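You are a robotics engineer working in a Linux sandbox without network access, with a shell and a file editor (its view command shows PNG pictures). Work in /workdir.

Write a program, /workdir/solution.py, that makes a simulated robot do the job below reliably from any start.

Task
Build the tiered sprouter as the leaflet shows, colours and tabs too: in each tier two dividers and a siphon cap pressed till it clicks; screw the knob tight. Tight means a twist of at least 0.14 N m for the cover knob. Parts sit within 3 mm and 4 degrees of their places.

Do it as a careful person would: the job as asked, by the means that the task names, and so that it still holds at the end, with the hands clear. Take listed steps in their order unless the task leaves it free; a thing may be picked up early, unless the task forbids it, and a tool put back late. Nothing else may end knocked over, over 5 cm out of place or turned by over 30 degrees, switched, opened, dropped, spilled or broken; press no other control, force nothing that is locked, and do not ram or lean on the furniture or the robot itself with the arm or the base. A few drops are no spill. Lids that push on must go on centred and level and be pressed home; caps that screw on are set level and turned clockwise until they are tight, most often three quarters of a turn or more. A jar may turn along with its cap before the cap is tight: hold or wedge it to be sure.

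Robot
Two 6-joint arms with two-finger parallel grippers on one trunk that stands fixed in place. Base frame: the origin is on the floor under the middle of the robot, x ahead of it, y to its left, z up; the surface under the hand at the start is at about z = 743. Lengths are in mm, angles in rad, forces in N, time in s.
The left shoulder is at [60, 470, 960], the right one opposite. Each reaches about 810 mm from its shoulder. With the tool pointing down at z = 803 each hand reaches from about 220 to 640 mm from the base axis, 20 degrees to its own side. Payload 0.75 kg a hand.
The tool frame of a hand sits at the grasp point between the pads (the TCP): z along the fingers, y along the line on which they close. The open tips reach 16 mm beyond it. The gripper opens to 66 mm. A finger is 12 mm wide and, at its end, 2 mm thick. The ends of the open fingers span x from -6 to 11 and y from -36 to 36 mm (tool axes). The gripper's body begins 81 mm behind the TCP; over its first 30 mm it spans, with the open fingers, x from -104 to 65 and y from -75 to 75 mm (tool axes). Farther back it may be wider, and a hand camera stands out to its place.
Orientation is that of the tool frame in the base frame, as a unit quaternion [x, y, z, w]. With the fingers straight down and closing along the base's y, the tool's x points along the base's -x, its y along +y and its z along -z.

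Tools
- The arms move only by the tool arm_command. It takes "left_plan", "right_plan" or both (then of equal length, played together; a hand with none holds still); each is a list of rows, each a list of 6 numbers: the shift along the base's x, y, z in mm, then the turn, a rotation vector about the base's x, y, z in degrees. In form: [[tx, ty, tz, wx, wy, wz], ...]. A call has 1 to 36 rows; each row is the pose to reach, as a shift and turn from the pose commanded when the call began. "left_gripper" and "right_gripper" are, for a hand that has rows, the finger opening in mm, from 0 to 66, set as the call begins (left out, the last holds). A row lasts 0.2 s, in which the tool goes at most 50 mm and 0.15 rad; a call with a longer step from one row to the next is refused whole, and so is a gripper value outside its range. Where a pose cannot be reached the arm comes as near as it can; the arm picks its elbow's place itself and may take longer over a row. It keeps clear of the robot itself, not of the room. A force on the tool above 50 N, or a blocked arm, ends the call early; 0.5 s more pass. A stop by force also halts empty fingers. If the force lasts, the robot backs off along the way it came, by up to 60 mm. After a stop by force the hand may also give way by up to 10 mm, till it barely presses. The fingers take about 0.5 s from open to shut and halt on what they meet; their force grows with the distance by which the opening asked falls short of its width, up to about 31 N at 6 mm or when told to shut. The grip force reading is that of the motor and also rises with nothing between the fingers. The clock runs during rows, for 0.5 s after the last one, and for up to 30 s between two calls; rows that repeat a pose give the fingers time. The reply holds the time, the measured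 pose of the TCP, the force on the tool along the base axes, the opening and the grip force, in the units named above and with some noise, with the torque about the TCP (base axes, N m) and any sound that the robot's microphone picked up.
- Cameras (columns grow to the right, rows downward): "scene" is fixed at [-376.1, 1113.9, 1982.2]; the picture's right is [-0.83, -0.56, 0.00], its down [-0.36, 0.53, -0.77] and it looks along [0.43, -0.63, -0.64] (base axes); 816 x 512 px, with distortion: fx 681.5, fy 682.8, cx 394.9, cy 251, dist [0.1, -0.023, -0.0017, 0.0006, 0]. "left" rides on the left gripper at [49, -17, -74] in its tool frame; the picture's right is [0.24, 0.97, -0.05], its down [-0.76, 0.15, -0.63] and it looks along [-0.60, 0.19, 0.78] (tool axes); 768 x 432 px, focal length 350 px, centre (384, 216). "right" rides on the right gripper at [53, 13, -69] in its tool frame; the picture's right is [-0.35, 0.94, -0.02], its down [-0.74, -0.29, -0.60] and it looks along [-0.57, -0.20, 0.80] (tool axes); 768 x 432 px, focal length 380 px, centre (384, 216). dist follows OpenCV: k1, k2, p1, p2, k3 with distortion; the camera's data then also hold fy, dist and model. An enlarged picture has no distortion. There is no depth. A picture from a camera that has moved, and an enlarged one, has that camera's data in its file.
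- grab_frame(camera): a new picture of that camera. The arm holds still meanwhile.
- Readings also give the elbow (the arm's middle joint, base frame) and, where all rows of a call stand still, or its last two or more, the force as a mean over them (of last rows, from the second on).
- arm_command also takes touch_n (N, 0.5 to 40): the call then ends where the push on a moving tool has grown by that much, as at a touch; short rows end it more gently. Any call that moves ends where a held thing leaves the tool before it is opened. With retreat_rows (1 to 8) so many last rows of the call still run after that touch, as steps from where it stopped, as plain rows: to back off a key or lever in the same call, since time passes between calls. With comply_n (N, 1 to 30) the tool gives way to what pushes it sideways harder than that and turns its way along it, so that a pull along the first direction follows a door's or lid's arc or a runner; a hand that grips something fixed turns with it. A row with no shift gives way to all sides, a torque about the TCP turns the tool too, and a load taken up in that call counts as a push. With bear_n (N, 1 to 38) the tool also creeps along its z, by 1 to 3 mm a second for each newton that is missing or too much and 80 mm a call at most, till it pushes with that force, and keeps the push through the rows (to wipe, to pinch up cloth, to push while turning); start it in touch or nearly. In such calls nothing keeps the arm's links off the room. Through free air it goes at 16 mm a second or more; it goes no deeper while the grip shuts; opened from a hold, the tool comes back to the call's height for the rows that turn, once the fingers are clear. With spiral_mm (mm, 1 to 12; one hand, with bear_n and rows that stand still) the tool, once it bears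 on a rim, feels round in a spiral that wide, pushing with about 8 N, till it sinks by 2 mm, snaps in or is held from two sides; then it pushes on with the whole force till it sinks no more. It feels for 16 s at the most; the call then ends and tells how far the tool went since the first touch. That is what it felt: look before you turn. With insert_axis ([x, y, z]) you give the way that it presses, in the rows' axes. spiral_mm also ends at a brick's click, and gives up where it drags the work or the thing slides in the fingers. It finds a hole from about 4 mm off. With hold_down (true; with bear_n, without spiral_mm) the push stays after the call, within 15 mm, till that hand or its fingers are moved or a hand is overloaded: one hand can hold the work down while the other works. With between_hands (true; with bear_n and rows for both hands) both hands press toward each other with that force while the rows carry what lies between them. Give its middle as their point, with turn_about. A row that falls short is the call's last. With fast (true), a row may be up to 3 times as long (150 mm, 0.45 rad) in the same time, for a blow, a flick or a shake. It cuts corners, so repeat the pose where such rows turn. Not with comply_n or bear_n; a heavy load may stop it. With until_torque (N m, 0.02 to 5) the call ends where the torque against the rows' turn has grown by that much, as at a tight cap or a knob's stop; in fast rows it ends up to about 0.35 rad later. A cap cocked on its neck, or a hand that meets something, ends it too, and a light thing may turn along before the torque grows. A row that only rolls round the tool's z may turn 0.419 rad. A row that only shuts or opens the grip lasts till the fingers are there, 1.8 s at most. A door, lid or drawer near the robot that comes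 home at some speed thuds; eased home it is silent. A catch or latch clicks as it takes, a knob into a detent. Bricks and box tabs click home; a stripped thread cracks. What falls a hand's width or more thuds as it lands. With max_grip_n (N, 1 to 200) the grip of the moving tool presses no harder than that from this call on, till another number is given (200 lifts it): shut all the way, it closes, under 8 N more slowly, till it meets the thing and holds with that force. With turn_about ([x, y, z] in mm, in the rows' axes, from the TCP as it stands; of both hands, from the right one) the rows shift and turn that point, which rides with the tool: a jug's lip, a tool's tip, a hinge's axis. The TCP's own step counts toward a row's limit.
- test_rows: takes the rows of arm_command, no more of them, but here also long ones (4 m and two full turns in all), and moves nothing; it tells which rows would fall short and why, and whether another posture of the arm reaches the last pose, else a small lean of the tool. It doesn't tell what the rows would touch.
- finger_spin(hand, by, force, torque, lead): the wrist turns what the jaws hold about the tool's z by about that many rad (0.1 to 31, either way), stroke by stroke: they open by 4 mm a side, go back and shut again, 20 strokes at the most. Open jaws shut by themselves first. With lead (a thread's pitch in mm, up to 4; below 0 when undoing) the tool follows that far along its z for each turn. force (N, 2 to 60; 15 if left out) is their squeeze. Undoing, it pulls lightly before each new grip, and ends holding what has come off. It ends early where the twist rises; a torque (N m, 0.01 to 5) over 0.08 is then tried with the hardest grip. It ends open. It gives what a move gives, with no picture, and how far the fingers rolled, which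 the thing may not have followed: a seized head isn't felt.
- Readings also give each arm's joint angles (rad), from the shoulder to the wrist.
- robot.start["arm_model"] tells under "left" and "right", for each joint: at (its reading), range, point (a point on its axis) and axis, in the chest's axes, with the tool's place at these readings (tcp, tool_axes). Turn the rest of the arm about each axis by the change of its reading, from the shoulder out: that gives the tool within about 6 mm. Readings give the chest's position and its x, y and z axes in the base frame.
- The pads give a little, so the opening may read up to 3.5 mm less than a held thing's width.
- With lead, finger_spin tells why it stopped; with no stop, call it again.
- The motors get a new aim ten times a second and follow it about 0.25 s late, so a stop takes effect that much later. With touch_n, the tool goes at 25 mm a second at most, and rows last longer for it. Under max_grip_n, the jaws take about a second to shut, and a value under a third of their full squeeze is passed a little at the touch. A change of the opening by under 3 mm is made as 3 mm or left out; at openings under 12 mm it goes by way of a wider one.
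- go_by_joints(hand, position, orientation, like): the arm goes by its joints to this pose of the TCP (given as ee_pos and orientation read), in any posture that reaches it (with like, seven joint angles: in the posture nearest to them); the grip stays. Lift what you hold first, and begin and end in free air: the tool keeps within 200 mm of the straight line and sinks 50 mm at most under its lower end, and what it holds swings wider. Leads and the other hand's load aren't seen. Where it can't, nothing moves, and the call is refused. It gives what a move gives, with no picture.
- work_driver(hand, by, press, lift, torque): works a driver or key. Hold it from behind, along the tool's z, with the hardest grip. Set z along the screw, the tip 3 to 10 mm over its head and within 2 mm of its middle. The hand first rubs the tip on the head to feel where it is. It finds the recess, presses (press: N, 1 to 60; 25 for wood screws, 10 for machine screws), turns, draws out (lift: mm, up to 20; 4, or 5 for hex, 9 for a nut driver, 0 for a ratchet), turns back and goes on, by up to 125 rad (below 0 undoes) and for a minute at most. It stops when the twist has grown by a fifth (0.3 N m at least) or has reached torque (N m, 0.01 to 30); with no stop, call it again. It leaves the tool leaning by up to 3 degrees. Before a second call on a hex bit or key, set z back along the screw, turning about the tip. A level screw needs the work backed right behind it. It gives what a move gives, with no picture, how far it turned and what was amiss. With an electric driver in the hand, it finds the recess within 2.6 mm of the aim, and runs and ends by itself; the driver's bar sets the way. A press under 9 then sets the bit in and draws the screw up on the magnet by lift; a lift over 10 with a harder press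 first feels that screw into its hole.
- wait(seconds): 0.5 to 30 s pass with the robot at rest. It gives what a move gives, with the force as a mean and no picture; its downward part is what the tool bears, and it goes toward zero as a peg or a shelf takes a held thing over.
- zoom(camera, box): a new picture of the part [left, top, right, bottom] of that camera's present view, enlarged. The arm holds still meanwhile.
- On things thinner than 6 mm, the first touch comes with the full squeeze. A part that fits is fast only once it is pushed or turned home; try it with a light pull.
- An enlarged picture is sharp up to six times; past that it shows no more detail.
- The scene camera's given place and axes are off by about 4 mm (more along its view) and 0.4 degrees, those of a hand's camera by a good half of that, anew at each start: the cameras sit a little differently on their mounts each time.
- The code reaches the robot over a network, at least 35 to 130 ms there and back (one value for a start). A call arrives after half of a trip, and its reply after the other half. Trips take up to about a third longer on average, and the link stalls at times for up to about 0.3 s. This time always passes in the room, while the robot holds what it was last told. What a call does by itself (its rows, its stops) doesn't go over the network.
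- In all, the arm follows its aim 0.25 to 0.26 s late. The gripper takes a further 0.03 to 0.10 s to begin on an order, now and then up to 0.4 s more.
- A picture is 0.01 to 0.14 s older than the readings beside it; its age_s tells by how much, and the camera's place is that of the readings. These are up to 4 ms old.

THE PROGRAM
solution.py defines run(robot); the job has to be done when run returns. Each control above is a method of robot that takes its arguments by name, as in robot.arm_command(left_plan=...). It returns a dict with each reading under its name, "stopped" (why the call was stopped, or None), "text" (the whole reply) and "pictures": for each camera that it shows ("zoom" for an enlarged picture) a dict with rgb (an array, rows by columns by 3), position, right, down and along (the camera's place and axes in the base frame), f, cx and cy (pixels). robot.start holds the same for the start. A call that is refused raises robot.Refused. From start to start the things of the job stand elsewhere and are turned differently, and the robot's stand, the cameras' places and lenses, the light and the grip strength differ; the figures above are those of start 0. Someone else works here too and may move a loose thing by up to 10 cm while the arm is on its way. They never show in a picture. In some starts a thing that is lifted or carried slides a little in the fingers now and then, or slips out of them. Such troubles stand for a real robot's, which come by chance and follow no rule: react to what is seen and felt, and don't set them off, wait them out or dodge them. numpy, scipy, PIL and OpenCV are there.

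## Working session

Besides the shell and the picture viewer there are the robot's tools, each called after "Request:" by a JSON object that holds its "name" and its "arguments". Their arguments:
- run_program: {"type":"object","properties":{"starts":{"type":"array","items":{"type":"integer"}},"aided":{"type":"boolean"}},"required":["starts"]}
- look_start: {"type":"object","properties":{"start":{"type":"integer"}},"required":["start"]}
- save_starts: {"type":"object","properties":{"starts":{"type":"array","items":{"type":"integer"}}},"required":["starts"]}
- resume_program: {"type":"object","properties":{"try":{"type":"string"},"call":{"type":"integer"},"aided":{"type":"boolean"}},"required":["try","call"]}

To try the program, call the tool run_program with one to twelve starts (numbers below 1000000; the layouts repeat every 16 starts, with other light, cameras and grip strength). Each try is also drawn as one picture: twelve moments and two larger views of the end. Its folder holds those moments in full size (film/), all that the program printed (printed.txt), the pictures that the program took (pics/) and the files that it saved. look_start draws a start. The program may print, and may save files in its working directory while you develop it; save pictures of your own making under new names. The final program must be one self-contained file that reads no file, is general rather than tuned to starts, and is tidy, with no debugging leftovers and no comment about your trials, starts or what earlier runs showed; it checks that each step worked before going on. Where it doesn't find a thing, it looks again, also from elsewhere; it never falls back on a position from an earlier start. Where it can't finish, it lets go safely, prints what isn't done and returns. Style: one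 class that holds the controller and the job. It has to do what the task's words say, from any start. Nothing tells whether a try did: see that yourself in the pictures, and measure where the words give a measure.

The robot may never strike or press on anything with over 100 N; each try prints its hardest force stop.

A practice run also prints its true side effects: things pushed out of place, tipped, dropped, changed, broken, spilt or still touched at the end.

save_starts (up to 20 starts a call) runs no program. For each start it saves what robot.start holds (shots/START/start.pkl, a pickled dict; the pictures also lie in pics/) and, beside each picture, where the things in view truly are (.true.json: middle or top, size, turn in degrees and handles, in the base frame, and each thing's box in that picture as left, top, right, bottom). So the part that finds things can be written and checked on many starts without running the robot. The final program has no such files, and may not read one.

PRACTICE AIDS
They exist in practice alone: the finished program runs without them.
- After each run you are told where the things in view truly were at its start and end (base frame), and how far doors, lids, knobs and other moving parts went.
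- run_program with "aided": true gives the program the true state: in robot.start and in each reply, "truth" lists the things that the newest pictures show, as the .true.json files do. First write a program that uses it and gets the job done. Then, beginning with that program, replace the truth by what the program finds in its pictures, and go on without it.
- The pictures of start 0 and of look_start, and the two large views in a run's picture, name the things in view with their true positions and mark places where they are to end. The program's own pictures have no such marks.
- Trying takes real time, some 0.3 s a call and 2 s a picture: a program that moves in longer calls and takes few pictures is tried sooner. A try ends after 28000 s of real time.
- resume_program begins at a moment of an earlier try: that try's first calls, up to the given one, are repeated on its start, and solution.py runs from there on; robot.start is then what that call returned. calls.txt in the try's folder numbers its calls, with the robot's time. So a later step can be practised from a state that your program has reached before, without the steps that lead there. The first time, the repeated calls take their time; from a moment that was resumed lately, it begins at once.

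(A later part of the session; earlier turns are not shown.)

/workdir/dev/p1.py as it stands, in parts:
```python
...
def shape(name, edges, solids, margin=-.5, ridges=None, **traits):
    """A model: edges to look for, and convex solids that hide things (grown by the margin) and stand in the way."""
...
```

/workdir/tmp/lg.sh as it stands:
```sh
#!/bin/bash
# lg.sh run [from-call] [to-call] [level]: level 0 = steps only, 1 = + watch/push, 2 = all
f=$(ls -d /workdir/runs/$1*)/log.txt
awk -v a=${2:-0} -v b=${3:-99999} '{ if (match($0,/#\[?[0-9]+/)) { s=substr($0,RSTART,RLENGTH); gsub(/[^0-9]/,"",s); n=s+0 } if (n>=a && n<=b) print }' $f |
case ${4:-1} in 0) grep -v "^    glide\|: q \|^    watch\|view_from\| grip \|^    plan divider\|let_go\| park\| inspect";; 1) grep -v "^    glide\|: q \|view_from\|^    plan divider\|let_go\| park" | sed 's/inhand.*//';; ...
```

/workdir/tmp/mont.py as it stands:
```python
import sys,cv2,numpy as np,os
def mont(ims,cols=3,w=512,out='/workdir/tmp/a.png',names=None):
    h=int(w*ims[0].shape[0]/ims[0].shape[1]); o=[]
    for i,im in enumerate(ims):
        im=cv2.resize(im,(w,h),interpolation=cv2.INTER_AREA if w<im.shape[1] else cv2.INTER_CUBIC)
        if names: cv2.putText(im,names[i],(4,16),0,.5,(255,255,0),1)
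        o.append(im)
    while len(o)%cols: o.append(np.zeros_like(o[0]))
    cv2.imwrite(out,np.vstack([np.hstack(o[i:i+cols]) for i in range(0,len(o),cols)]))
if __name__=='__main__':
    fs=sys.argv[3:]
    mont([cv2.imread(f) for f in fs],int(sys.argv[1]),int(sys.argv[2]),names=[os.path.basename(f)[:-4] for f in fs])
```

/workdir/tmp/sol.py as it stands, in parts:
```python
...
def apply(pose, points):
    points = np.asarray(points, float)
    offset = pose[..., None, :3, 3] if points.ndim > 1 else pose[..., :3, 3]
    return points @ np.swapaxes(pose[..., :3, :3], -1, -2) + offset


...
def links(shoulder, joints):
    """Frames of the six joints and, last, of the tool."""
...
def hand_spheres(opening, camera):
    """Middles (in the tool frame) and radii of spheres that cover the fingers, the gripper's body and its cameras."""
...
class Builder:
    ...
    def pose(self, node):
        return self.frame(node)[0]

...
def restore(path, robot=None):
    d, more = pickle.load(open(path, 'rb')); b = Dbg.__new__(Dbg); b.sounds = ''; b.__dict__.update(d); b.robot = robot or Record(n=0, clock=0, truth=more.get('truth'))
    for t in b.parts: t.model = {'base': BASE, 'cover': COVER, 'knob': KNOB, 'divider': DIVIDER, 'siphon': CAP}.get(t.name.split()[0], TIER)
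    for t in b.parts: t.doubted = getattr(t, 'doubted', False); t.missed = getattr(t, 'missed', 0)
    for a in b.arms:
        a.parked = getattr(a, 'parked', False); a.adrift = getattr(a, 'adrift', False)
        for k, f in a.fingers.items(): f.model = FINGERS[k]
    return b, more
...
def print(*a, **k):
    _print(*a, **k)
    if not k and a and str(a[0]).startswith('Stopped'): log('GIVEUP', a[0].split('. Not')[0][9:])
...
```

```bash
cd /workdir; ls runs/041_start41/ runs/041_start41/film; cd tmp; cat > q.py <<'E'
import os; os.environ['OFFLINE']='1'
from sol import *
b,m=restore('../runs/041_start41/snap/0364.pkl')
a=b.left; P=b.pose(a); print(P.round(2)); print(a.joints.round(2)); print([f[:3,3].round() for f in links(a.shoulder,a.joints)])
print('cam',b.pose(a.camera)[:3,3]); print(apply(P,hand_spheres(30,a.camera.home)[:9,:3]), hand_spheres(30,a.camera.home)[:9,3])
r=b.right; print(b.pose(r)[:3,3],[f[:3,3].round() for f in links(r.shoulder,r.joints)])
for t in m['truth']: print(t['name'],t['centre'],t.get('size'),t.get('yaw'))
E
python3 q.py; cd ..; python3 tmp/mont.py 2 800 runs/041_start41/ov/0{360,364}.jpg $(ls runs/041_start41/film/* | sed -n '5,6p')
```

```text
runs/041_start41/:
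calls.txt
film
film.png
log.txt
moves.txt
ov
pics
printed.txt
snap
solution.py

runs/041_start41/film:
00_0s.png
01_52s.png
02_95s.png
03_165s.png
04_234s.png
05_322s.png
06_444s.png
07_611s.png
08_798s.png
09_985s.png
10_1156s.png
11_1350s.png
[[  0.    1.    0.  290.1]
 [  0.9  -0.    0.5 339.9]
 [  0.5   0.   -0.9 792.8]
 [  0.    0.    0.    1. ]]
[-0.8  0.4  2.2  0.4  1.   0.5]
[array([ 60., 470., 960.]), array([ 60., 470., 960.]), array([ 177.,  356., 1218.]), array([293., 243., 965.]), array([293., 243., 965.]), array([293., 243., 965.]), array([290., 341., 791.])]
cam [277.6 351.6 884.6]
[[227.5 295.6 873.7]
 [257.4 294.3 873.9]
 [287.4 293.  874.2]
 [317.4 291.7 874.4]
 [347.3 290.4 874.7]
 [286.2 272.5 909.7]
 [284.6 245.  957.3]
 [283.8 207.5 866.3]
 [276.5 352.7 895.2]] [22. 22. 22. 22. 22. 36. 42. 36. 15.]
[322.   24.5 898.4] [array([  60., -470.,  960.]), array([  60., -470.,  960.]), array([ 173., -241., 1129.]), array([ 305.,   26., 1099.]), array([ 305.,   26., 1099.]), array([ 305.,   26., 1099.]), array([321.,  26., 900.])]
sprouter base [352.0, 23.0, 762.0] [161.0, 122.0, 43.0] -15.0
green tier [360.0, 22.0, 798.0] [173.0, 114.0, 41.0] -15.0
bed divider [376.0, 18.0, 798.0] [4.0, 106.0, 25.0] 165.0
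bed divider [374.0, 17.0, 833.0] [4.0, 106.0, 25.0] 165.0
yellow tier [341.0, 26.0, 833.0] [173.0, 114.0, 41.0] 165.0
bed divider [328.0, 31.0, 798.0] [4.0, 106.0, 25.0] -15.0
bed divider [549.0, -302.0, 761.0] [4.0, 106.0, 25.0] 88.0
orange tier [343.0, 243.0, 775.0] [173.0, 114.0, 41.0] -81.0
bed divider [562.0, -347.0, 761.0] [4.0, 106.0, 25.0] 92.0
bed divider [326.0, 31.0, 833.0] [4.0, 106.0, 25.0] -15.0
sprouter cover [533.0, -167.0, 765.0] [155.0, 114.0, 32.0] 97.0
siphon cap [587.0, 399.0, 749.0] [17.0, 17.0, 21.0] -65.0
siphon cap [401.0, 11.0, 798.0] [17.0, 17.0, 21.0] -85.0
siphon cap [293.0, 344.0, 756.0] [17.0, 17.0, 21.0] 3.0
cover knob [310.0, 389.0, 758.0] [31.0, 31.0, 20.0] -14.0
siphon board [423.0, 289.0, 744.0] [315.0, 305.0, 7.0] -85.0
bed divider [326.0, 30.0, 846.0] [4.0, 106.0, 25.0] -15.0
bed divider [326.0, 31.0, 859.0] [4.0, 106.0, 25.0] -15.0
bed divider [327.0, 30.0, 873.0] [4.0, 106.0, 25.0] -15.0
bed divider [327.0, 31.0, 889.0] [4.0, 106.0, 25.0] -15.0
bed divider [555.0, -387.0, 786.0] [4.0, 106.0, 25.0] -92.0
divider board [476.0, -269.0, 750.0] [330.0, 299.0, 20.0] -82.0
bed divider [555.0, -387.0, 761.0] [4.0, 106.0, 25.0] -92.0
bed divider [374.0, 17.0, 846.0] [4.0, 106.0, 25.0] 165.0
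bed divider [375.0, 16.0, 858.0] [4.0, 106.0, 25.0] 165.0
bed divider [374.0, 19.0, 871.0] [4.0, 106.0, 25.0] 165.0
bed divider [375.0, 17.0, 889.0] [4.0, 106.0, 25.0] 165.0
bed divider [427.0, -372.0, 785.0] [4.0, 106.0, 25.0] 107.0
bed divider [430.0, -373.0, 761.0] [4.0, 106.0, 25.0] 108.0
siphon cap [401.0, 11.0, 804.0] [17.0, 17.0, 21.0] -86.0
siphon cap [402.0, 11.0, 816.0] [17.0, 17.0, 21.0] -86.0
siphon cap [401.0, 9.0, 833.0] [17.0, 17.0, 21.0] -86.0
siphon cap [464.0, 407.0, 783.0] [17.0, 17.0, 21.0] -93.0
siphon cap [465.0, 406.0, 758.0] [17.0, 17.0, 21.0] -93.0
siphon cap [469.0, 407.0, 779.0] [17.0, 17.0, 21.0] -92.0
siphon cap [499.0, 404.0, 756.0] [17.0, 17.0, 21.0] -105.0
bed divider [376.0, 18.0, 811.0] [4.0, 106.0, 25.0] 165.0
bed divider [376.0, 17.0, 821.0] [4.0, 106.0, 25.0] 165.0
bed divider [409.0, -346.0, 784.0] [4.0, 106.0, 25.0] 98.0
bed divider [411.0, -346.0, 761.0] [4.0, 106.0, 25.0] 98.0
bed divider [329.0, 30.0, 813.0] [4.0, 106.0, 25.0] -15.0
bed divider [328.0, 30.0, 821.0] [4.0, 106.0, 25.0] -15.0
bed divider [329.0, 28.0, 854.0] [4.0, 106.0, 25.0] -16.0
bed divider [406.0, -419.0, 786.0] [4.0, 106.0, 25.0] -58.0
bed divider [405.0, -419.0, 761.0] [4.0, 106.0, 25.0] -58.0
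```

View /workdir/tmp/a.png

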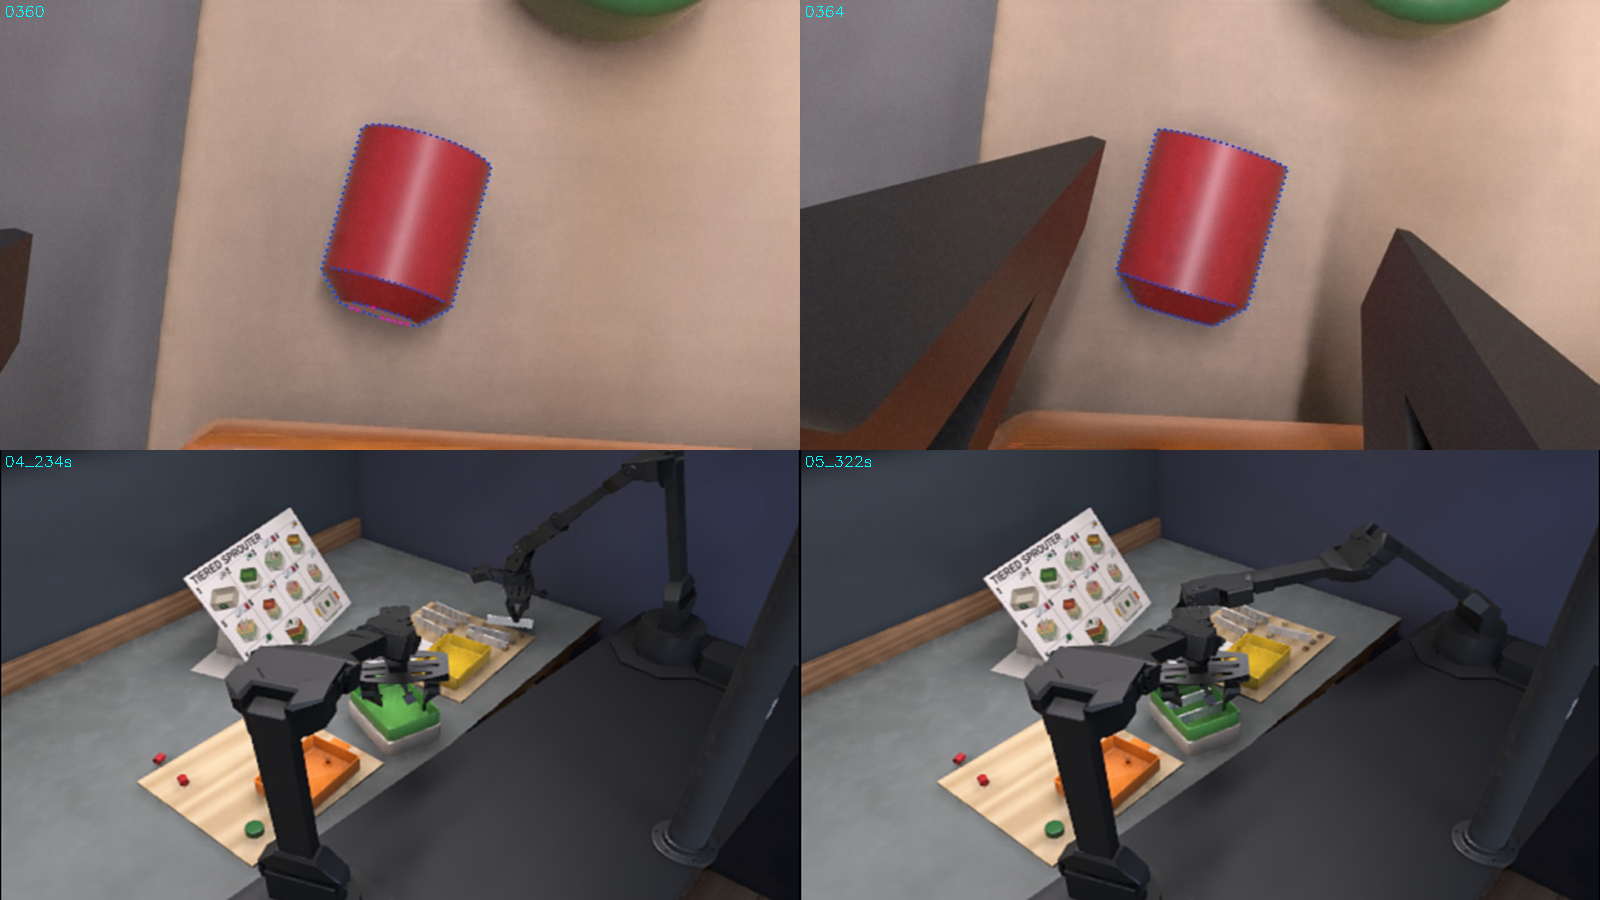

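```bash
cd /workdir; grep -n "def hand_spheres" -B8 -A14 dev/p1.py; python3 - <<'E'
import cv2,glob,numpy as np
fs=sorted(glob.glob('/workdir/runs/041_start41/film/*'))
print(cv2.imread(fs[0]).shape)
ims=[cv2.resize(cv2.imread(fs[i]),None,fx=1,fy=1) for i in (0,4,7,11)]
h,w=ims[0].shape[:2]; s=950/w
ims=[cv2.resize(i,None,fx=s,fy=s,interpolation=cv2.INTER_CUBIC) for i in ims]
out=np.vstack([np.hstack(ims[:2]),np.hstack(ims[2:])]); cv2.imwrite('/workdir/tmp/a.png',(255*(out/255.)**.6).astype('u1'))
E
```

```text
166-
167-def finger_section(depth, side):
168-    """Corners of a finger's cross-section at some depth from its tip, with the pad at y = 0."""
169-    wide = min(depth, 56)
170-    return [[x, side * y, TIP[Z] - depth] for x in (-1.6 - .4 * wide, 8.5 + .28 * wide)
171-            for y in (.08 * depth, 2.1 + .44 * wide)]
172-
173-
174:def hand_spheres(opening, camera):
175-    """Middles (in the tool frame) and radii of spheres that cover the fingers, the gripper's body and its cameras."""
176-    spheres = [*BULK, [*apply(camera, (0, 0, -9)), 15]]
177-    for side in (-1, 1):
178-        for depth in (0, 4, 8, 13, 19, 26, 34, 44, 56, 70):
179-            corners = np.array(finger_section(depth, side)) + (0, side * opening / 2, 0)
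180-            spheres += [[*point, 0] for point in (*corners, (corners[1] + corners[3]) / 2)]
181-    return np.array(spheres)
182-
183-
184-# ---------------------------------------------------------------- the parts, at their nominal size
185-
186-def rounded(half_x, half_y, radius, z, x=0.):
187-    """Outline of a rectangle with round corners, anticlockwise from above."""
188-    return np.array([[x + sx * (half_x - radius) + radius * np.cos(a), sy * (half_y - radius) + radius * np.sin(a), z]
(400, 640, 3)
```

View /workdir/tmp/a.png

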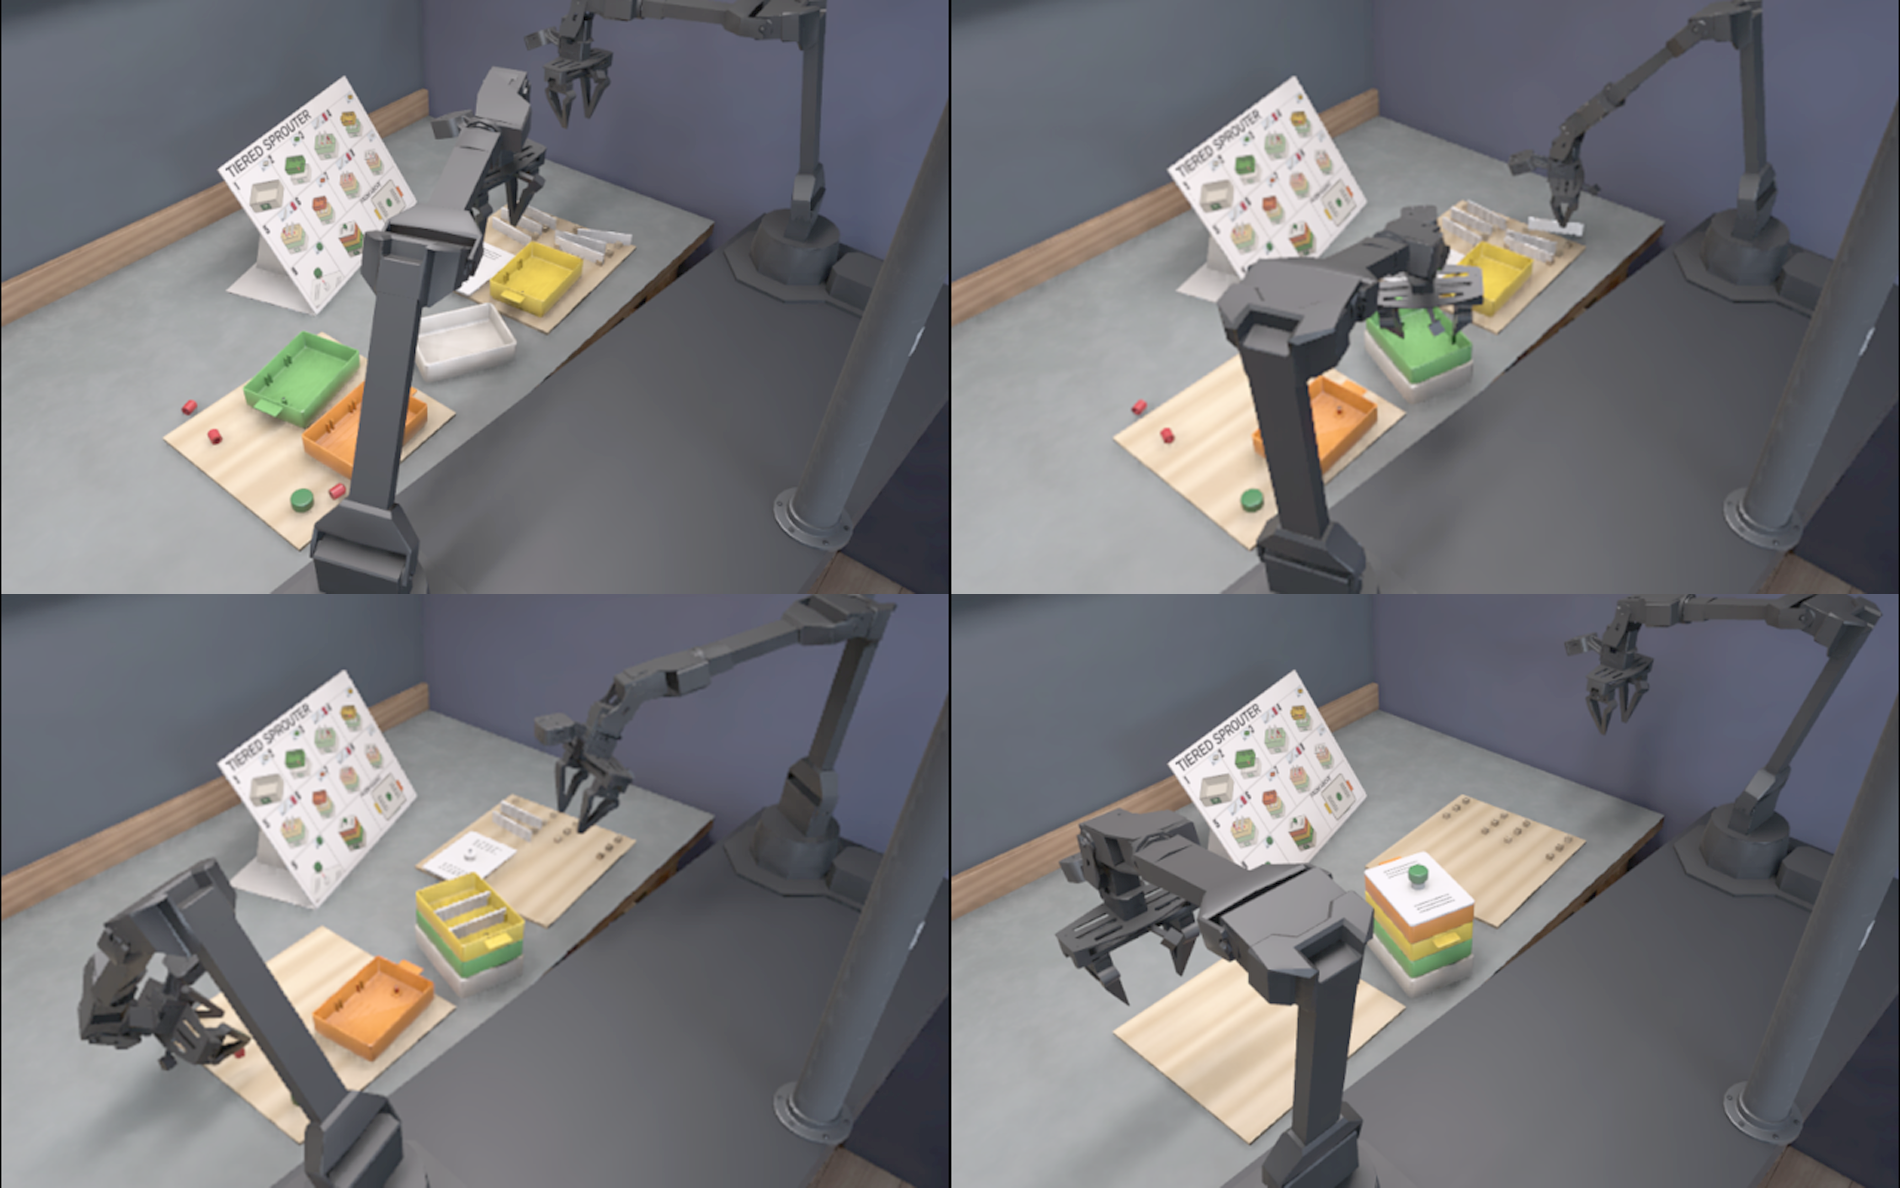

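```bash
cd /workdir; W=175 tmp/lg.sh 041_start46 472 560 2 | grep -v "view_from\|glide" | sed 's/inhand/ih/' | head -60
```

```text
#472 t=713 add . orange tier [-24.0, 0.0, 8.0]
    plan divider 3: right cost 3.4 tilts 0 0 w 3.9 goal [349.  39. 846.] lean 0 yaw 151 cpu 0.0
    plan divider 6: right cost 3.5 tilts 0 0 w 3.9 goal [349.  39. 846.] lean 0 yaw 151 cpu 0.0
#472 t=713 park right
#474 t=720 pick .
  #[476] r divider 3: q 1.00 sc 0.99 sh 0.95 su 0 at [ 554. -314.  757.] err [-3.5 -3.9  0.9] yaw -0.5 tilt 0.0/0
  #[478] r divider 3: q 0.98 sc 0.99 sh 0.56 su 0 at [ 555. -314.  757.] err [-2.7 -3.9  0.8] yaw -0.6 tilt 0.0/0
    #480 grip (0,) w 2.6 N 33.1 F [-0.5  0.5  2.2]
#481 t=730 seat .
  #[482] l orange tier: q 0.61 sc 0.81 sh 0.63 su 1 at [321.  55. 858.] err [-0.1 -2.7  1. ] yaw -0.4 tilt 0.4/0
  #[484, 485] lr divider 3: q 0.87 sc 0.74 sh 0.88 su 1 at [349.  40. 908.] err [ 0.7 -2.4  0.6] yaw -0.3 tilt 1.3/1
  #[484, 485] lr orange tier: q 0.68 sc 0.81 sh 0.48 su 3 at [321.  56. 858.] err [ 0.2 -2.5  1. ] yaw -0.3 tilt 0.4/0
    watch True off [ 0.   1.1 49.4] [ 0.9 -0.2 -0.1] ih [-0.6 -0.2  0.4  0.3  0.5  0.2]
#485 t=734 thread . 32 1
#485 t=734 line_up . 38 [0.0, 0.0, 0.0] False
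  #[488, 489] lr divider 3: q 0.86 sc 0.83 sh 0.87 su 1 at [348.  39. 894.] err [ 0.5 -2.6  0.1] yaw -0.4 tilt 0.4/0
  #[488, 489] lr orange tier: q 0.69 sc 0.81 sh 0.55 su 2 at [321.  56. 858.] err [ 0.1 -2.4  1. ] yaw -0.4 tilt 0.4/0
    watch True off [ 0.2  1.  36. ] [-0.2 -0.1  0.1] ih [-0.6 -0.2  0.4  0.3  0.5  0.3]
  #[492, 493] lr divider 3: q 0.86 sc 0.83 sh 0.86 su 0 at [349.  40. 886.] err [-0.1 -2.7  0.9] yaw -0.3 tilt 0.9/0
  #[492, 493] lr orange tier: q 0.70 sc 0.80 sh 0.53 su 1 at [321.  55. 858.] err [ 0.1 -2.5  1. ] yaw -0.4 tilt 0.4/0
    watch True off [ 0.2 -0.  27.8] [ 0.5 -0.1  0.1] ih [-0.5 -0.3  0.4  0.3  0.6  0.3]
    #493 past 32 True: h 28.6 top 29.0 -> 29.1 off [0.2 0.2] -> [0.2 0.2]
#493 t=742 thread . 18 1
#493 t=742 line_up . 24 [0.0, 0.0, 0.0] False
  #[496, 497] lr divider 3: q 0.89 sc 0.86 sh 0.84 su 0 at [350.  41. 887.] err [ 0.  -1.9  0.1] yaw -0.3 tilt 0.4/1
  #[496, 497] lr orange tier: q 0.67 sc 0.78 sh 0.55 su 11 at [321.  56. 858.] err [-0.6 -1.9  1. ] yaw -0.3 tilt 0.4/0
    watch True off [-0.3 -0.8 29.1] [-0.9  0.1 -0. ] ih [-0.6 -0.2  0.4  0.3  0.5  0.3]
    #501 stir 3: moved [ 0.8  0.  -0.7] h 18.3 -> 17.6 off [ 0.5 -0.4] F [-3.5 -0.5  9.4]
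    #502 stir 4.5: moved [ 0.2  0.3 -0.7] h 17.6 -> 16.9 off [ 0.8 -0.1] F [-10.7  -1.    7.2]
    #502 past 18 False: h 16.9 top 17.5 -> 17.5 off [ 0.8 -0.1] -> [ 0.8 -0.1]
#502 t=758 line_up . 24 [0.0, 0.0, 0.0] True
  #[505, 506] lr divider 3: q 0.94 sc 0.91 sh 0.88 su 14 at [350.  41. 884.] err [ 0.6 -2.6  0.1] yaw -0.1 tilt 11.7/12
  #[505, 506] lr orange tier: q 0.64 sc 0.79 sh 0.54 su 1 at [321.  56. 858.] err [-0.7 -2.2  1. ] yaw -0.1 tilt 0.4/0
    watch True off [ 0.1 -3.4 26.4] [-12.1   0.7   0. ] ih [ -3.9  -0.4  -3.6   0.8 -11.4   0. ]
  #[509, 510] lr divider 3: q 0.96 sc 0.93 sh 0.85 su 0 at [348.  38. 880.] err [ 0.5 -2.8  0.9] yaw -0.2 tilt 8.2/9
  #[509, 510] lr orange tier: q 0.75 sc 0.78 sh 0.54 su 9 at [320.  54. 858.] err [-0.5 -2.1  1. ] yaw -0.4 tilt 0.4/0
    watch True off [ 0.4 -1.  21.8] [-8.6  0.8  0.3] ih [ -4.   -0.4  -3.7   1.  -11.6  -0. ]
  #[512, 513] lr divider 3: q 0.91 sc 0.92 sh 0.86 su 0 at [347.  37. 880.] err [ 0.3 -2.3  0.7] yaw -0.6 tilt 8.1/9
  #[512, 513] lr orange tier: q 0.60 sc 0.46 sh 0.53 su 14 at [321.  53. 858.] err [ 0.6 -2.  -0.9] yaw -0.5 tilt 0.4/2
    watch True off [ 0.3 -0.5 21.5] [-8.4  1.3 -0. ] ih [ -4.   -0.3  -4.1   1.  -11.8  -0. ]
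    #517 stir 3: moved [ 0.  -0.1 -0.1] h 21.7 -> 21.5 off [2.1 0.1] F [3.2 0.1 7.4]
    #518 stir 4.5: moved [-0.4  0.  -0.2] h 21.5 -> 21.2 off [1.6 0.1] F [-2.5  1.   5.3]
    #518 past 18 False: h 21.2 top 29.4 -> 29.4 off [1.6 0.1] -> [1.6 0.1]
#518 t=777 line_up . 24 [0.0, 1.0, 0.0] True
  #[520, 521] lr divider 3: q 0.85 sc 0.88 sh 0.86 su 0 at [347.  35. 881.] err [-0.1 -2.7  0.1] yaw -0.7 tilt 7.9/9
  #[520, 521] lr orange tier: q 0.43 sc 0.39 sh 0.52 su 16 at [320.  52. 858.] err [ 0.  -3.4 -2.9] yaw -0.3 tilt 0.4/4
    watch True off [-0.3 -0.2 22.4] [-8.2  0.8 -0.5] ih [ -3.9  -0.3  -4.9   1.1 -11.6   0.1]
  #[524, 525] lr divider 3: q 0.94 sc 0.94 sh 0.87 su 0 at [347.  36. 882.] err [ 0.2 -2.4  0.3] yaw -0.5 tilt 7.6/8
  #[524, 525] lr orange tier: q 0.58 sc 0.49 sh 0.53 su 12 at [321.  52. 858.] err [ 0.8 -3.  -1.8] yaw -0.9 tilt 0.4/3
    watch True off [ 0.1 -0.1 23.8] [-7.8  0.9  0.4] ih [ -4.   -0.2  -5.    1.  -11.9   0. ]
  #[527, 528] lr divider 3: q 0.93 sc 0.90 sh 0.87 su 0 at [347.  35. 884.] err [ 0.4 -3.4  0.2] yaw -0.9 tilt 7.2/8
  #[527, 528] lr orange tier: q 0.52 sc 0.46 sh 0.53 su 4 at [321.  52. 858.] err [ 0.9 -3.3 -1.8] yaw -1.2 tilt 0.3/3
    watch True off [ 0.1  0.2 25.9] [-7.5  0.9  0.3] ih [ -4.1  -0.2  -5.2   1.  -12.   -0. ]
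    !! lag [  0. -17.  31.   0. -20.   0.] [ 9.9 16.3  2.4]
    #536 past 18 False: h 12.2 top 18.5 -> 18.5 off [-2.3  0.4] -> [-2.3  0.4]
#536 t=795 line_up . 24 [0.0, -1.0, 0.0] True
  #[539, 540] lr divider 3: q 0.79 sc 0.88 sh 0.83 su 1 at [347.  34. 878.] err [-0.1 -3.3  0.4] yaw -0.9 tilt 6.8/7
  #[539, 540] lr orange tier: q 0.47 sc 0.38 sh 0.42 su 9 at [320.  50. 858.] err [-0.1 -4.1 -4.8] yaw -0.6 tilt 0.3/7
    watch True off [ 0.6 -0.9 20.6] [-7.1  1.2 -0.1] ih [ -4.   -0.1  -4.9   1.2 -12.1  -0.4]
  #[543, 544] lr divider 3: q 0.90 sc 0.90 sh 0.88 su 0 at [347.  34. 884.] err [ 0.4 -2.   0.7] yaw -0.3 tilt 7.7/8
```

```bash
cd /workdir; for s in 32 34 35 36 39 41 42 46 47; do echo "== $s"; awk '/ tighten /{f=1} f' runs/041_start$s/log.txt | grep "roll\|bear\|watch_knob" | awk '/roll/{printf "%s ", $7; next} /bear/{printf "B%s ", $3; next} {print}' | cut -c1-200; done
```

```text
== 32
0.12 0.21 0.15 0.19 0.15 0.21 B13: 0.22 0.22 0.22 B19: 0.23 0.27 0.27 B25: 0.16 0.24 0.2     watch_knob True h -0.1 shear [ 1.8 -1.7  2.6] tool off [-0.2 -0.2 -4.3] [-0.7  0.4]
    watch_knob True h -0.0 shear [ 0.4 -0.1  0.6] tool off [ 1.2  0.4 -0.7] [-1.7  1.4]
== 34
0.14 0.14 0.19 0.23 0.24 0.23 B13: 0.25 0.34 0.29     watch_knob True h -0.2 shear [-0.7  1.8  1.4] tool off [ 0.4 -0.7  5.2] [-1.   2.1]
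== 35
0.24 0.18 0.25 0.27 0.24 0.32     watch_knob True h -0.0 shear [-3.9  1.1  1.4] tool off [-0.4 -0.8 -0.7] [1.  0.9]
    watch_knob True h -0.0 shear [-2.2 -1.  -0. ] tool off [-0.  -0.  -0.7] [ 3.  -2.1]
    watch_knob True h -0.1 shear [-2.1 -1.2 -0.1] tool off [-0.9 -0.7  1.2] [ 4.  -2.1]
    watch_knob True h 0.0 shear [-2.1 -1.3 -0.2] tool off [-0.6 -0.9  1.4] [ 3.  -2.1]
== 36
0.3 0.29 0.27     watch_knob True h 0.0 shear [-1.1  0.6  2.6] tool off [ 0.7 -0.3  0.7] [-0.2  0.1]
    watch_knob True h -0.0 shear [-0.1 -0.7  1.3] tool off [-1.   1.9 -2.3] [ 0.8 -0.9]
== 39
0.22 0.21 0.26 0.18 0.19 0.29 B13: 0.29 0.3 0.29     watch_knob False h 0.3 shear [-4.5  4.1  4.7] tool off [ -4.3  -0.2 -17. ] [-1.9  1. ]
    watch_knob True h -0.0 shear [-1.3  1.9  3.1] tool off [-0.7  0.3  0.5] [ 1.1 -1. ]
    watch_knob True h 0.1 shear [-1.2  1.1  3.1] tool off [-0.   0.1  0.4] [ 2.1 -2. ]
    watch_knob True h 0.1 shear [-0.2  0.7  2.3] tool off [0.3 0.3 0.9] [ 2.1 -2. ]
== 41
0.12 0.15 0.19 0.19 0.26 0.27 B13: 0.28 0.31 0.37     watch_knob True h -0.1 shear [-1.9  0.8  1. ] tool off [ 2.  -1.1  0.6] [-0.8  1.9]
    watch_knob True h -0.1 shear [-0.9 -3.6 -0.3] tool off [-1.6 -2.9  0.2] [ 0.2 -3.1]
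    watch_knob True h 0.0 shear [-1.4 -0.3 -0. ] tool off [-0.5 -0.4  0.7] [-0.8  0.9]
== 42
0.21 0.14 0.16 0.14 0.18 0.15 B13: 0.15 0.24 0.27     watch_knob True h 0.1 shear [-0.3 -1.4  2.3] tool off [ 0.1 -0.1 -7.8] [-0.2 -0.5]
0.16 0.18 0.16 0.09 0.13 0.13 B13:     watch_knob True h 0.3 shear [-4.7 -0.4  0.7] tool off [-24.  -14.4 -16.8] [-3.2  0.5]
0.17 0.16 0.18 0.26 0.3 0.15 0.16 0.13 0.09 B13: 0.27 0.35 0.36     watch_knob True h -0.2 shear [-4.8 -0.5  0.7] tool off [ -0.9  -0.8 -15.2] [-0.2 -0.5]
    watch_knob True h 0.1 shear [-4.8 -0.6  0.7] tool off [-0.4  1.3 -0.3] [1.8 0.5]
    watch_knob True h 0.3 shear [-4.8 -0.7  0.7] tool off [ 0.3 -0.1 -3.6] [ 3.8 -0.5]
    watch_knob True h 0.2 shear [-4.8 -0.7  0.7] tool off [-1.3 -1.1  0.9] [ 4.8 -0.5]
== 46
0.24 0.26 0.26 0.34 0.28 0.34     watch_knob True h -0.1 shear [-1.6  0.9  0.9] tool off [-0.4 -0.  -0.3] [-2.5  0.2]
== 47
0.21 0.23 0.24 0.28 0.27 0.27     watch_knob True h -0.1 shear [-3.9 -2.3  0.2] tool off [-0.  -0.2  1.1] [2.  1.9]
    watch_knob True h -0.1 shear [-3.5 -1.9 -0.1] tool off [ 0.1 -1.4 -1.7] [3.  1.9]
    watch_knob True h -0.1 shear [-4.3 -1.7  0.1] tool off [-0.1 -1.3 -0.1] [2.  2.9]
    watch_knob True h -0.1 shear [-3.9 -2.1 -0.2] tool off [-0.1 -1.1  0. ] [3.  2.9]
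```

```bash
cd /workdir; for s in 35 42 47; do awk '/ screw /{f=1} f' runs/041_start$s/log.txt | grep " base: \|watch_knob" | sed -n '1,4p;15,22p' | cut -c1-150; echo; done; f=""; for s in 35 42 47 39; do n=$(grep " base: " runs/041_start$s/log.txt | tail -1 | sed 's/.*#\[\([0-9]*\)\].*/\1/'); f="$f runs/041_start$s/ov/$(printf %04d $n).jpg"; done; python3 tmp/mont.py 2 940 $f
```

```text
  #[786] r base: q 0.64 sc 0.43 sh 0.49 su 25 at [364.  14. 760.] err [ 1.9 -6.   1.6] yaw 0.6 tilt 0.1/0
    watch_knob True h 7.3 shear [-3.9 -3.2  0.9] tool off [ 0.8  0.5 47.4] [ 2.  -0.1]
  #[806] r base: q 0.74 sc 0.46 sh 0.49 su 0 at [364.  14. 760.] err [ 1.7 -5.9  1.6] yaw 0.2 tilt 0.1/0
    watch_knob True h 6.7 shear [-3.9 -3.3  1.4] tool off [-0.2  0.3  7.6] [ 2.  -0.1]
  #[907] r base: q 0.73 sc 0.78 sh 0.50 su 4 at [363.  17. 760.] err [ 2.2 -3.3  1.5] yaw -0.2 tilt 0.1/0
    watch_knob True h 1.4 shear [-2.7  2.3  0.3] tool off [-0.7  0.2  1.7] [3.  1.9]
  #[943] r base: q 0.68 sc 0.77 sh 0.50 su 0 at [363.  17. 760.] err [ 2.2 -3.3  1.5] yaw -0.3 tilt 0.1/0
    watch_knob True h 0.5 shear [-4.   2.3  0.4] tool off [-1.1  0.3  0.2] [1.  1.9]
  #[974] r base: q 0.64 sc 0.74 sh 0.50 su 0 at [363.  17. 760.] err [ 2.1 -3.2  1.5] yaw -0.6 tilt 0.1/0
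    watch_knob True h -0.0 shear [-3.9  1.1  1.4] tool off [-0.4 -0.8 -0.7] [1.  0.9]
  #[983] r base: q 0.74 sc 0.79 sh 0.50 su 1 at [363.  17. 759.] err [ 2.  -2.7  1.5] yaw -0.6 tilt 0.1/0
    watch_knob True h -0.0 shear [-2.2 -1.  -0. ] tool off [-0.  -0.  -0.7] [ 3.  -2.1]

  #[775] r base: q 0.75 sc 0.73 sh 0.45 su 2 at [348. -20. 764.] err [2.8 1.3 1.4] yaw 0.0 tilt 0.1/0
    watch_knob True h 5.8 shear [-1.4 -1.6 -0.1] tool off [-1.6  0.4 41. ] [-1.1 -0.2]
  #[795] r base: q 0.85 sc 0.85 sh 0.45 su 1 at [348. -20. 764.] err [2.8 1.2 1.3] yaw -0.2 tilt 0.1/0
    watch_knob True h 4.8 shear [-1.3 -0.6  1. ] tool off [ 0.5 -0.4  2.9] [-1.1  0.7]
  #[946] r base: q 0.72 sc 0.68 sh 0.23 su 1 at [346. -18. 764.] err [2.3 2.  1.3] yaw 0.7 tilt 0.1/0
    watch_knob True h 0.1 shear [-0.3 -1.4  2.3] tool off [ 0.1 -0.1 -7.8] [-0.2 -0.5]
  #[970] r base: q 0.49 sc 0.51 sh 0.33 su 15 at [362.  -5. 764.] err [1.4 2.2 1.3] yaw 0.9 tilt 0.1/0
    watch_knob True h 0.3 shear [-4.7 -0.4  0.7] tool off [-24.  -14.4 -16.8] [-3.2  0.5]
  #[994] r base: q 0.17 sc 0.17 sh 0.34 su 1 at [368. -12. 764.] err [ 4.9 -8.6  1.3] yaw 25.4 tilt 0.1/0
    watch_knob True h -0.2 shear [-4.8 -0.5  0.7] tool off [ -0.9  -0.8 -15.2] [-0.2 -0.5]
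  #[1006] r base: q 0.31 sc 0.30 sh 0.46 su 8 at [352.  -5. 764.] err [-9.5 -2.7  1.3] yaw 10.0 tilt 0.1/0
    watch_knob True h 0.1 shear [-4.8 -0.6  0.7] tool off [-0.4  1.3 -0.3] [1.8 0.5]

  #[701] r base: q 0.51 sc 0.51 sh 0.17 su 19 at [315. -14. 766.] err [-2.6 -7.5 -0.3] yaw -0.4 tilt 0.0/0
    watch_knob True h 6.3 shear [-3.1 -3.4 -0.1] tool off [-0.9  0.6 46.1] [ 2.  -0.1]
  #[721] r base: q 0.54 sc 0.47 sh 0.17 su 1 at [315. -14. 766.] err [-3.1 -7.6 -0.3] yaw -0.4 tilt 0.0/0
    watch_knob True h 5.7 shear [-3.9 -3.   0.7] tool off [0.1 0.2 5.1] [2.  0.9]
  #[844] r base: q 0.62 sc 0.59 sh 0.16 su 0 at [314. -15. 766.] err [-4.1 -8.5 -0.3] yaw -0.9 tilt 0.0/0
    watch_knob True h 0.5 shear [-3.  -1.8 -0.2] tool off [ 0.1 -0.2 -0.1] [3.  1.9]
  #[877] r base: q 0.71 sc 0.65 sh 0.16 su 1 at [313. -14. 766.] err [-3.8 -8.4 -0.3] yaw -0.9 tilt 0.0/0
    watch_knob True h -0.1 shear [-3.9 -2.3  0.2] tool off [-0.  -0.2  1.1] [2.  1.9]
  #[888] r base: q 0.69 sc 0.62 sh 0.16 su 0 at [313. -15. 766.] err [-4.1 -8.6 -0.3] yaw -0.8 tilt 0.0/0
    watch_knob True h -0.1 shear [-3.5 -1.9 -0.1] tool off [ 0.1 -1.4 -1.7] [3.  1.9]
  #[900] r base: q 0.49 sc 0.61 sh 0.16 su 0 at [313. -15. 766.] err [-4.2 -8.8 -0.3] yaw -0.6 tilt 0.0/0
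    watch_knob True h -0.1 shear [-4.3 -1.7  0.1] tool off [-0.1 -1.3 -0.1] [2.  2.9]
```

View /workdir/tmp/a.png

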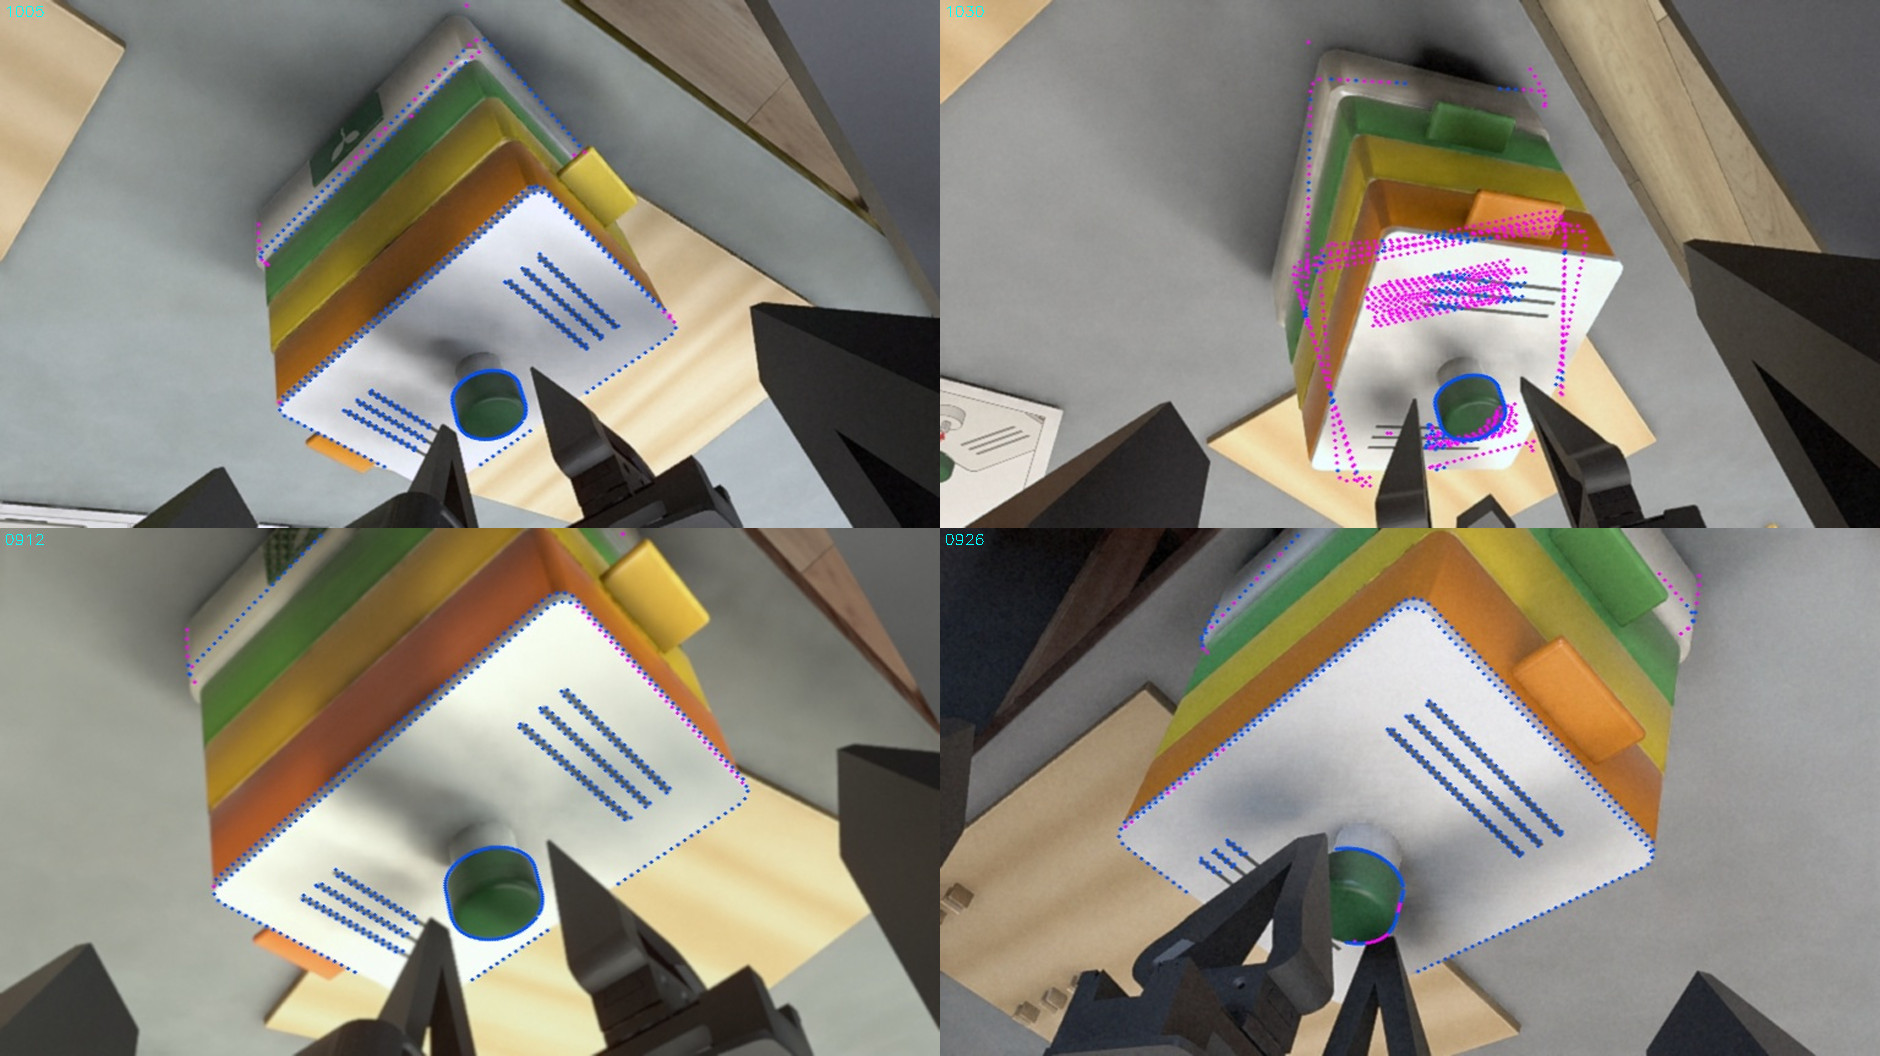

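View /workdir/start0/pics/000_scene.png

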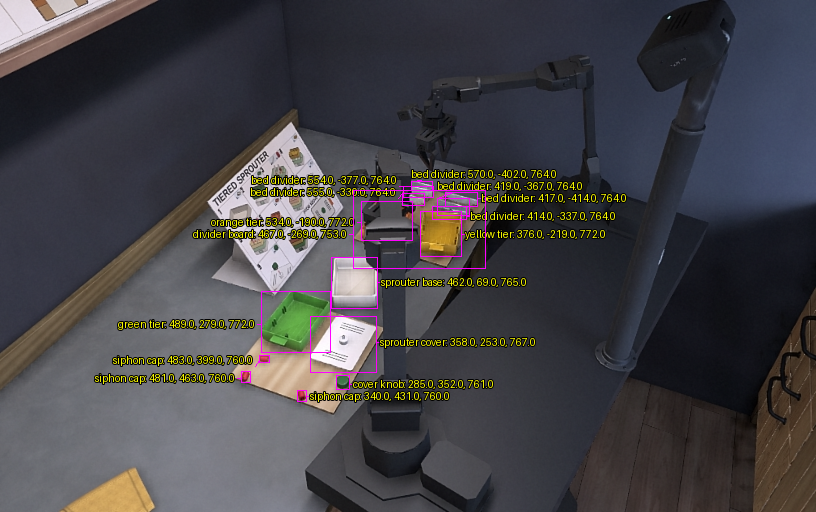

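```bash
cd /workdir; W=170 tmp/lg.sh 041_start42 925 995 2 | grep -v "view_from\|: q " | head -75
```

```text
    #928 roll 0.22 q5 -0.23 T 0.17 F [ 4.7 -5.3  8.3] z 928.6 
    #929 roll 0.02 q5 -0.21 T 0.1 F [ 4.5 -6.6  8.7] z 928.4 
    #931 roll 0.22 q5 0.02 T 0.16 F [ 3.  -5.4  6.6] z 928.2 
    #932 roll 0.02 q5 0.05 T 0.2 F [ 3.  -4.8  8.5] z 928.1 
    #933 roll 0.02 q5 0.06 T 0.2 F [ 5.8 -8.3 10.5] z 928.0 
#933 t=1370 tighten . 0.04
    #934 roll 0.04 q5 0.10 T 0.21 F [0.  0.1 6.6] z 928.0 
    #935 roll 0.04 q5 0.15 T 0.14 F [ 1.9 -3.6  2.3] z 928.0 
    #936 roll 0.04 q5 0.19 T 0.16 F [ 1.9 -4.9  2. ] z 928.0 
    #937 roll 0.04 q5 0.22 T 0.14 F [-3.   4.6 -0.7] z 928.0 
    #938 roll 0.04 q5 0.27 T 0.18 F [ 2.9 -4.9  4.6] z 928.0 
    #939 roll 0.04 q5 0.31 T 0.15 F [-4.6  6.   0.1] z 927.9 
    #940 bear 13: moved [-1.5  0.2 -2.7] z 925.2 F [ 1.7  0.9 14.9] w 29.4 tilt 0 
    #941 roll 0.04 q5 0.35 T 0.15 F [ 3.1 -3.8 15. ] z 923.1 
    #942 roll 0.04 q5 0.38 T 0.24 F [-3.9  7.8 13. ] z 921.3 
    #943 roll 0.04 q5 0.42 T 0.27 F [-2.2  6.3 12.8] z 921.1 
  #943 tighten FAILED
    #945 grip ((48.87828209057716),) w 48.9 N 0.0 F [-6.1 11.1 -3.2]
    watch_knob True h 0.1 shear [-0.3 -1.4  2.3] tool off [ 0.1 -0.1 -7.8] [-0.2 -0.5]
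    glide x4 off [ 0.8 -2.1  0.6] [-0.6 -0.3 -0.1] F [ 2.3 -3.6  3.5] w 48.9
    #953 grip (0,) w 29.7 N 32.8 F [-7.9 13.1 -0.3]
#953 t=1394 stroke . 0.04
    #955 roll 0.22 q5 -2.44 T 0.16 F [-5.1  8.9  0.3] z 929.6 
    #956 roll 0.02 q5 -2.42 T 0.18 F [-7.8 11.1  0.1] z 929.6 
    #957 roll 0.02 q5 -2.41 T 0.16 F [-0.3 -1.5  6.7] z 929.2 
#957 t=1398 tighten . 0.04
    #959 roll 0.04 q5 -2.31 T 0.09 F [-8.6 11.2 -0.3] z 928.9 
    #960 roll 0.04 q5 -2.28 T 0.13 F [ 2.2 -4.5  7.7] z 928.7 
    #961 roll 0.04 q5 -2.24 T 0.13 F [-8.9 10.  -0.2] z 928.7 
    #964 bear 13: moved [-1.3  0.6 -0.9] z 927.3 F [ 4.4 -1.7 19. ] w 26.4 tilt 0 
  #965 arm_command: stopped in row 1 (left hand): the held thing left the tool; the commanded pose is now the measured one stopped in row 1 (left hand): the held thing le
  #967 tighten FAILED
    #969 grip ((48.87828209057716),) w 48.6 N 0.0 F [ 3.2 -4.9  0.1]
    watch_knob True h 0.3 shear [-4.7 -0.4  0.7] tool off [-24.  -14.4 -16.8] [-3.2  0.5]
    glide x4 off [ -1.3   1.7 -10.7] [ 1.3  0.5 -0. ] F [ 2.6 -4.1  2.1] w 48.6
    #977 grip (0,) w 29.1 N 32.7 F [ 2.3 -2.9  1.9]
#977 t=1419 stroke . 0.04
    #979 roll 0.22 q5 -2.44 T 0.17 F [-6.5  6.4  0.5] z 919.5 
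    #980 roll 0.02 q5 -2.42 T 0.16 F [-6.8  8.4  0.1] z 919.5 
    #981 roll 0.02 q5 -2.41 T 0.18 F [-5.7  6.1  0.1] z 919.5 
#981 t=1423 tighten . 0.04
    #982 roll 0.04 q5 -2.37 T 0.26 F [-0.2 -1.7  8.1] z 918.6 
    #983 roll 0.04 q5 -2.33 T 0.3 F [-2.6  3.4  3.8] z 918.6 
    #984 roll 0.04 q5 -2.28 T 0.15 F [-1.9  4.1 -0.7] z 918.7 
    #985 roll 0.04 q5 -2.25 T 0.16 F [-8.9 11.7 -1.1] z 918.8 
    #986 roll 0.04 q5 -2.20 T 0.13 F [-2.9  2.9  0.3] z 918.8 
    #987 roll 0.04 q5 -2.16 T 0.09 F [ 2.4 -2.8  1.8] z 918.8 
    #988 bear 13: moved [-0.4  0.1 -5.8] z 912.9 F [ 6.6 -1.  10.8] w 26.7 tilt 2 
    #989 roll 0.04 q5 -2.13 T 0.27 F [-2.   3.  11.6] z 911.8 
    #990 roll 0.04 q5 -2.09 T 0.35 F [-3.9  3.8 12. ] z 911.7 
    #991 roll 0.04 q5 -2.05 T 0.36 F [-4.7  6.7 10.4] z 911.7 
    #993 grip ((48.87828209057716),) w 49.5 N 0.0 F [-6.   9.6 -3.2]
    watch_knob True h -0.2 shear [-4.8 -0.5  0.7] tool off [ -0.9  -0.8 -15.2] [-0.2 -0.5]
    glide x4 off [-0.1  0.6 -1.9] [0.1 0.  0.2] F [-1.9  3.6  0.6] w 49.5
```

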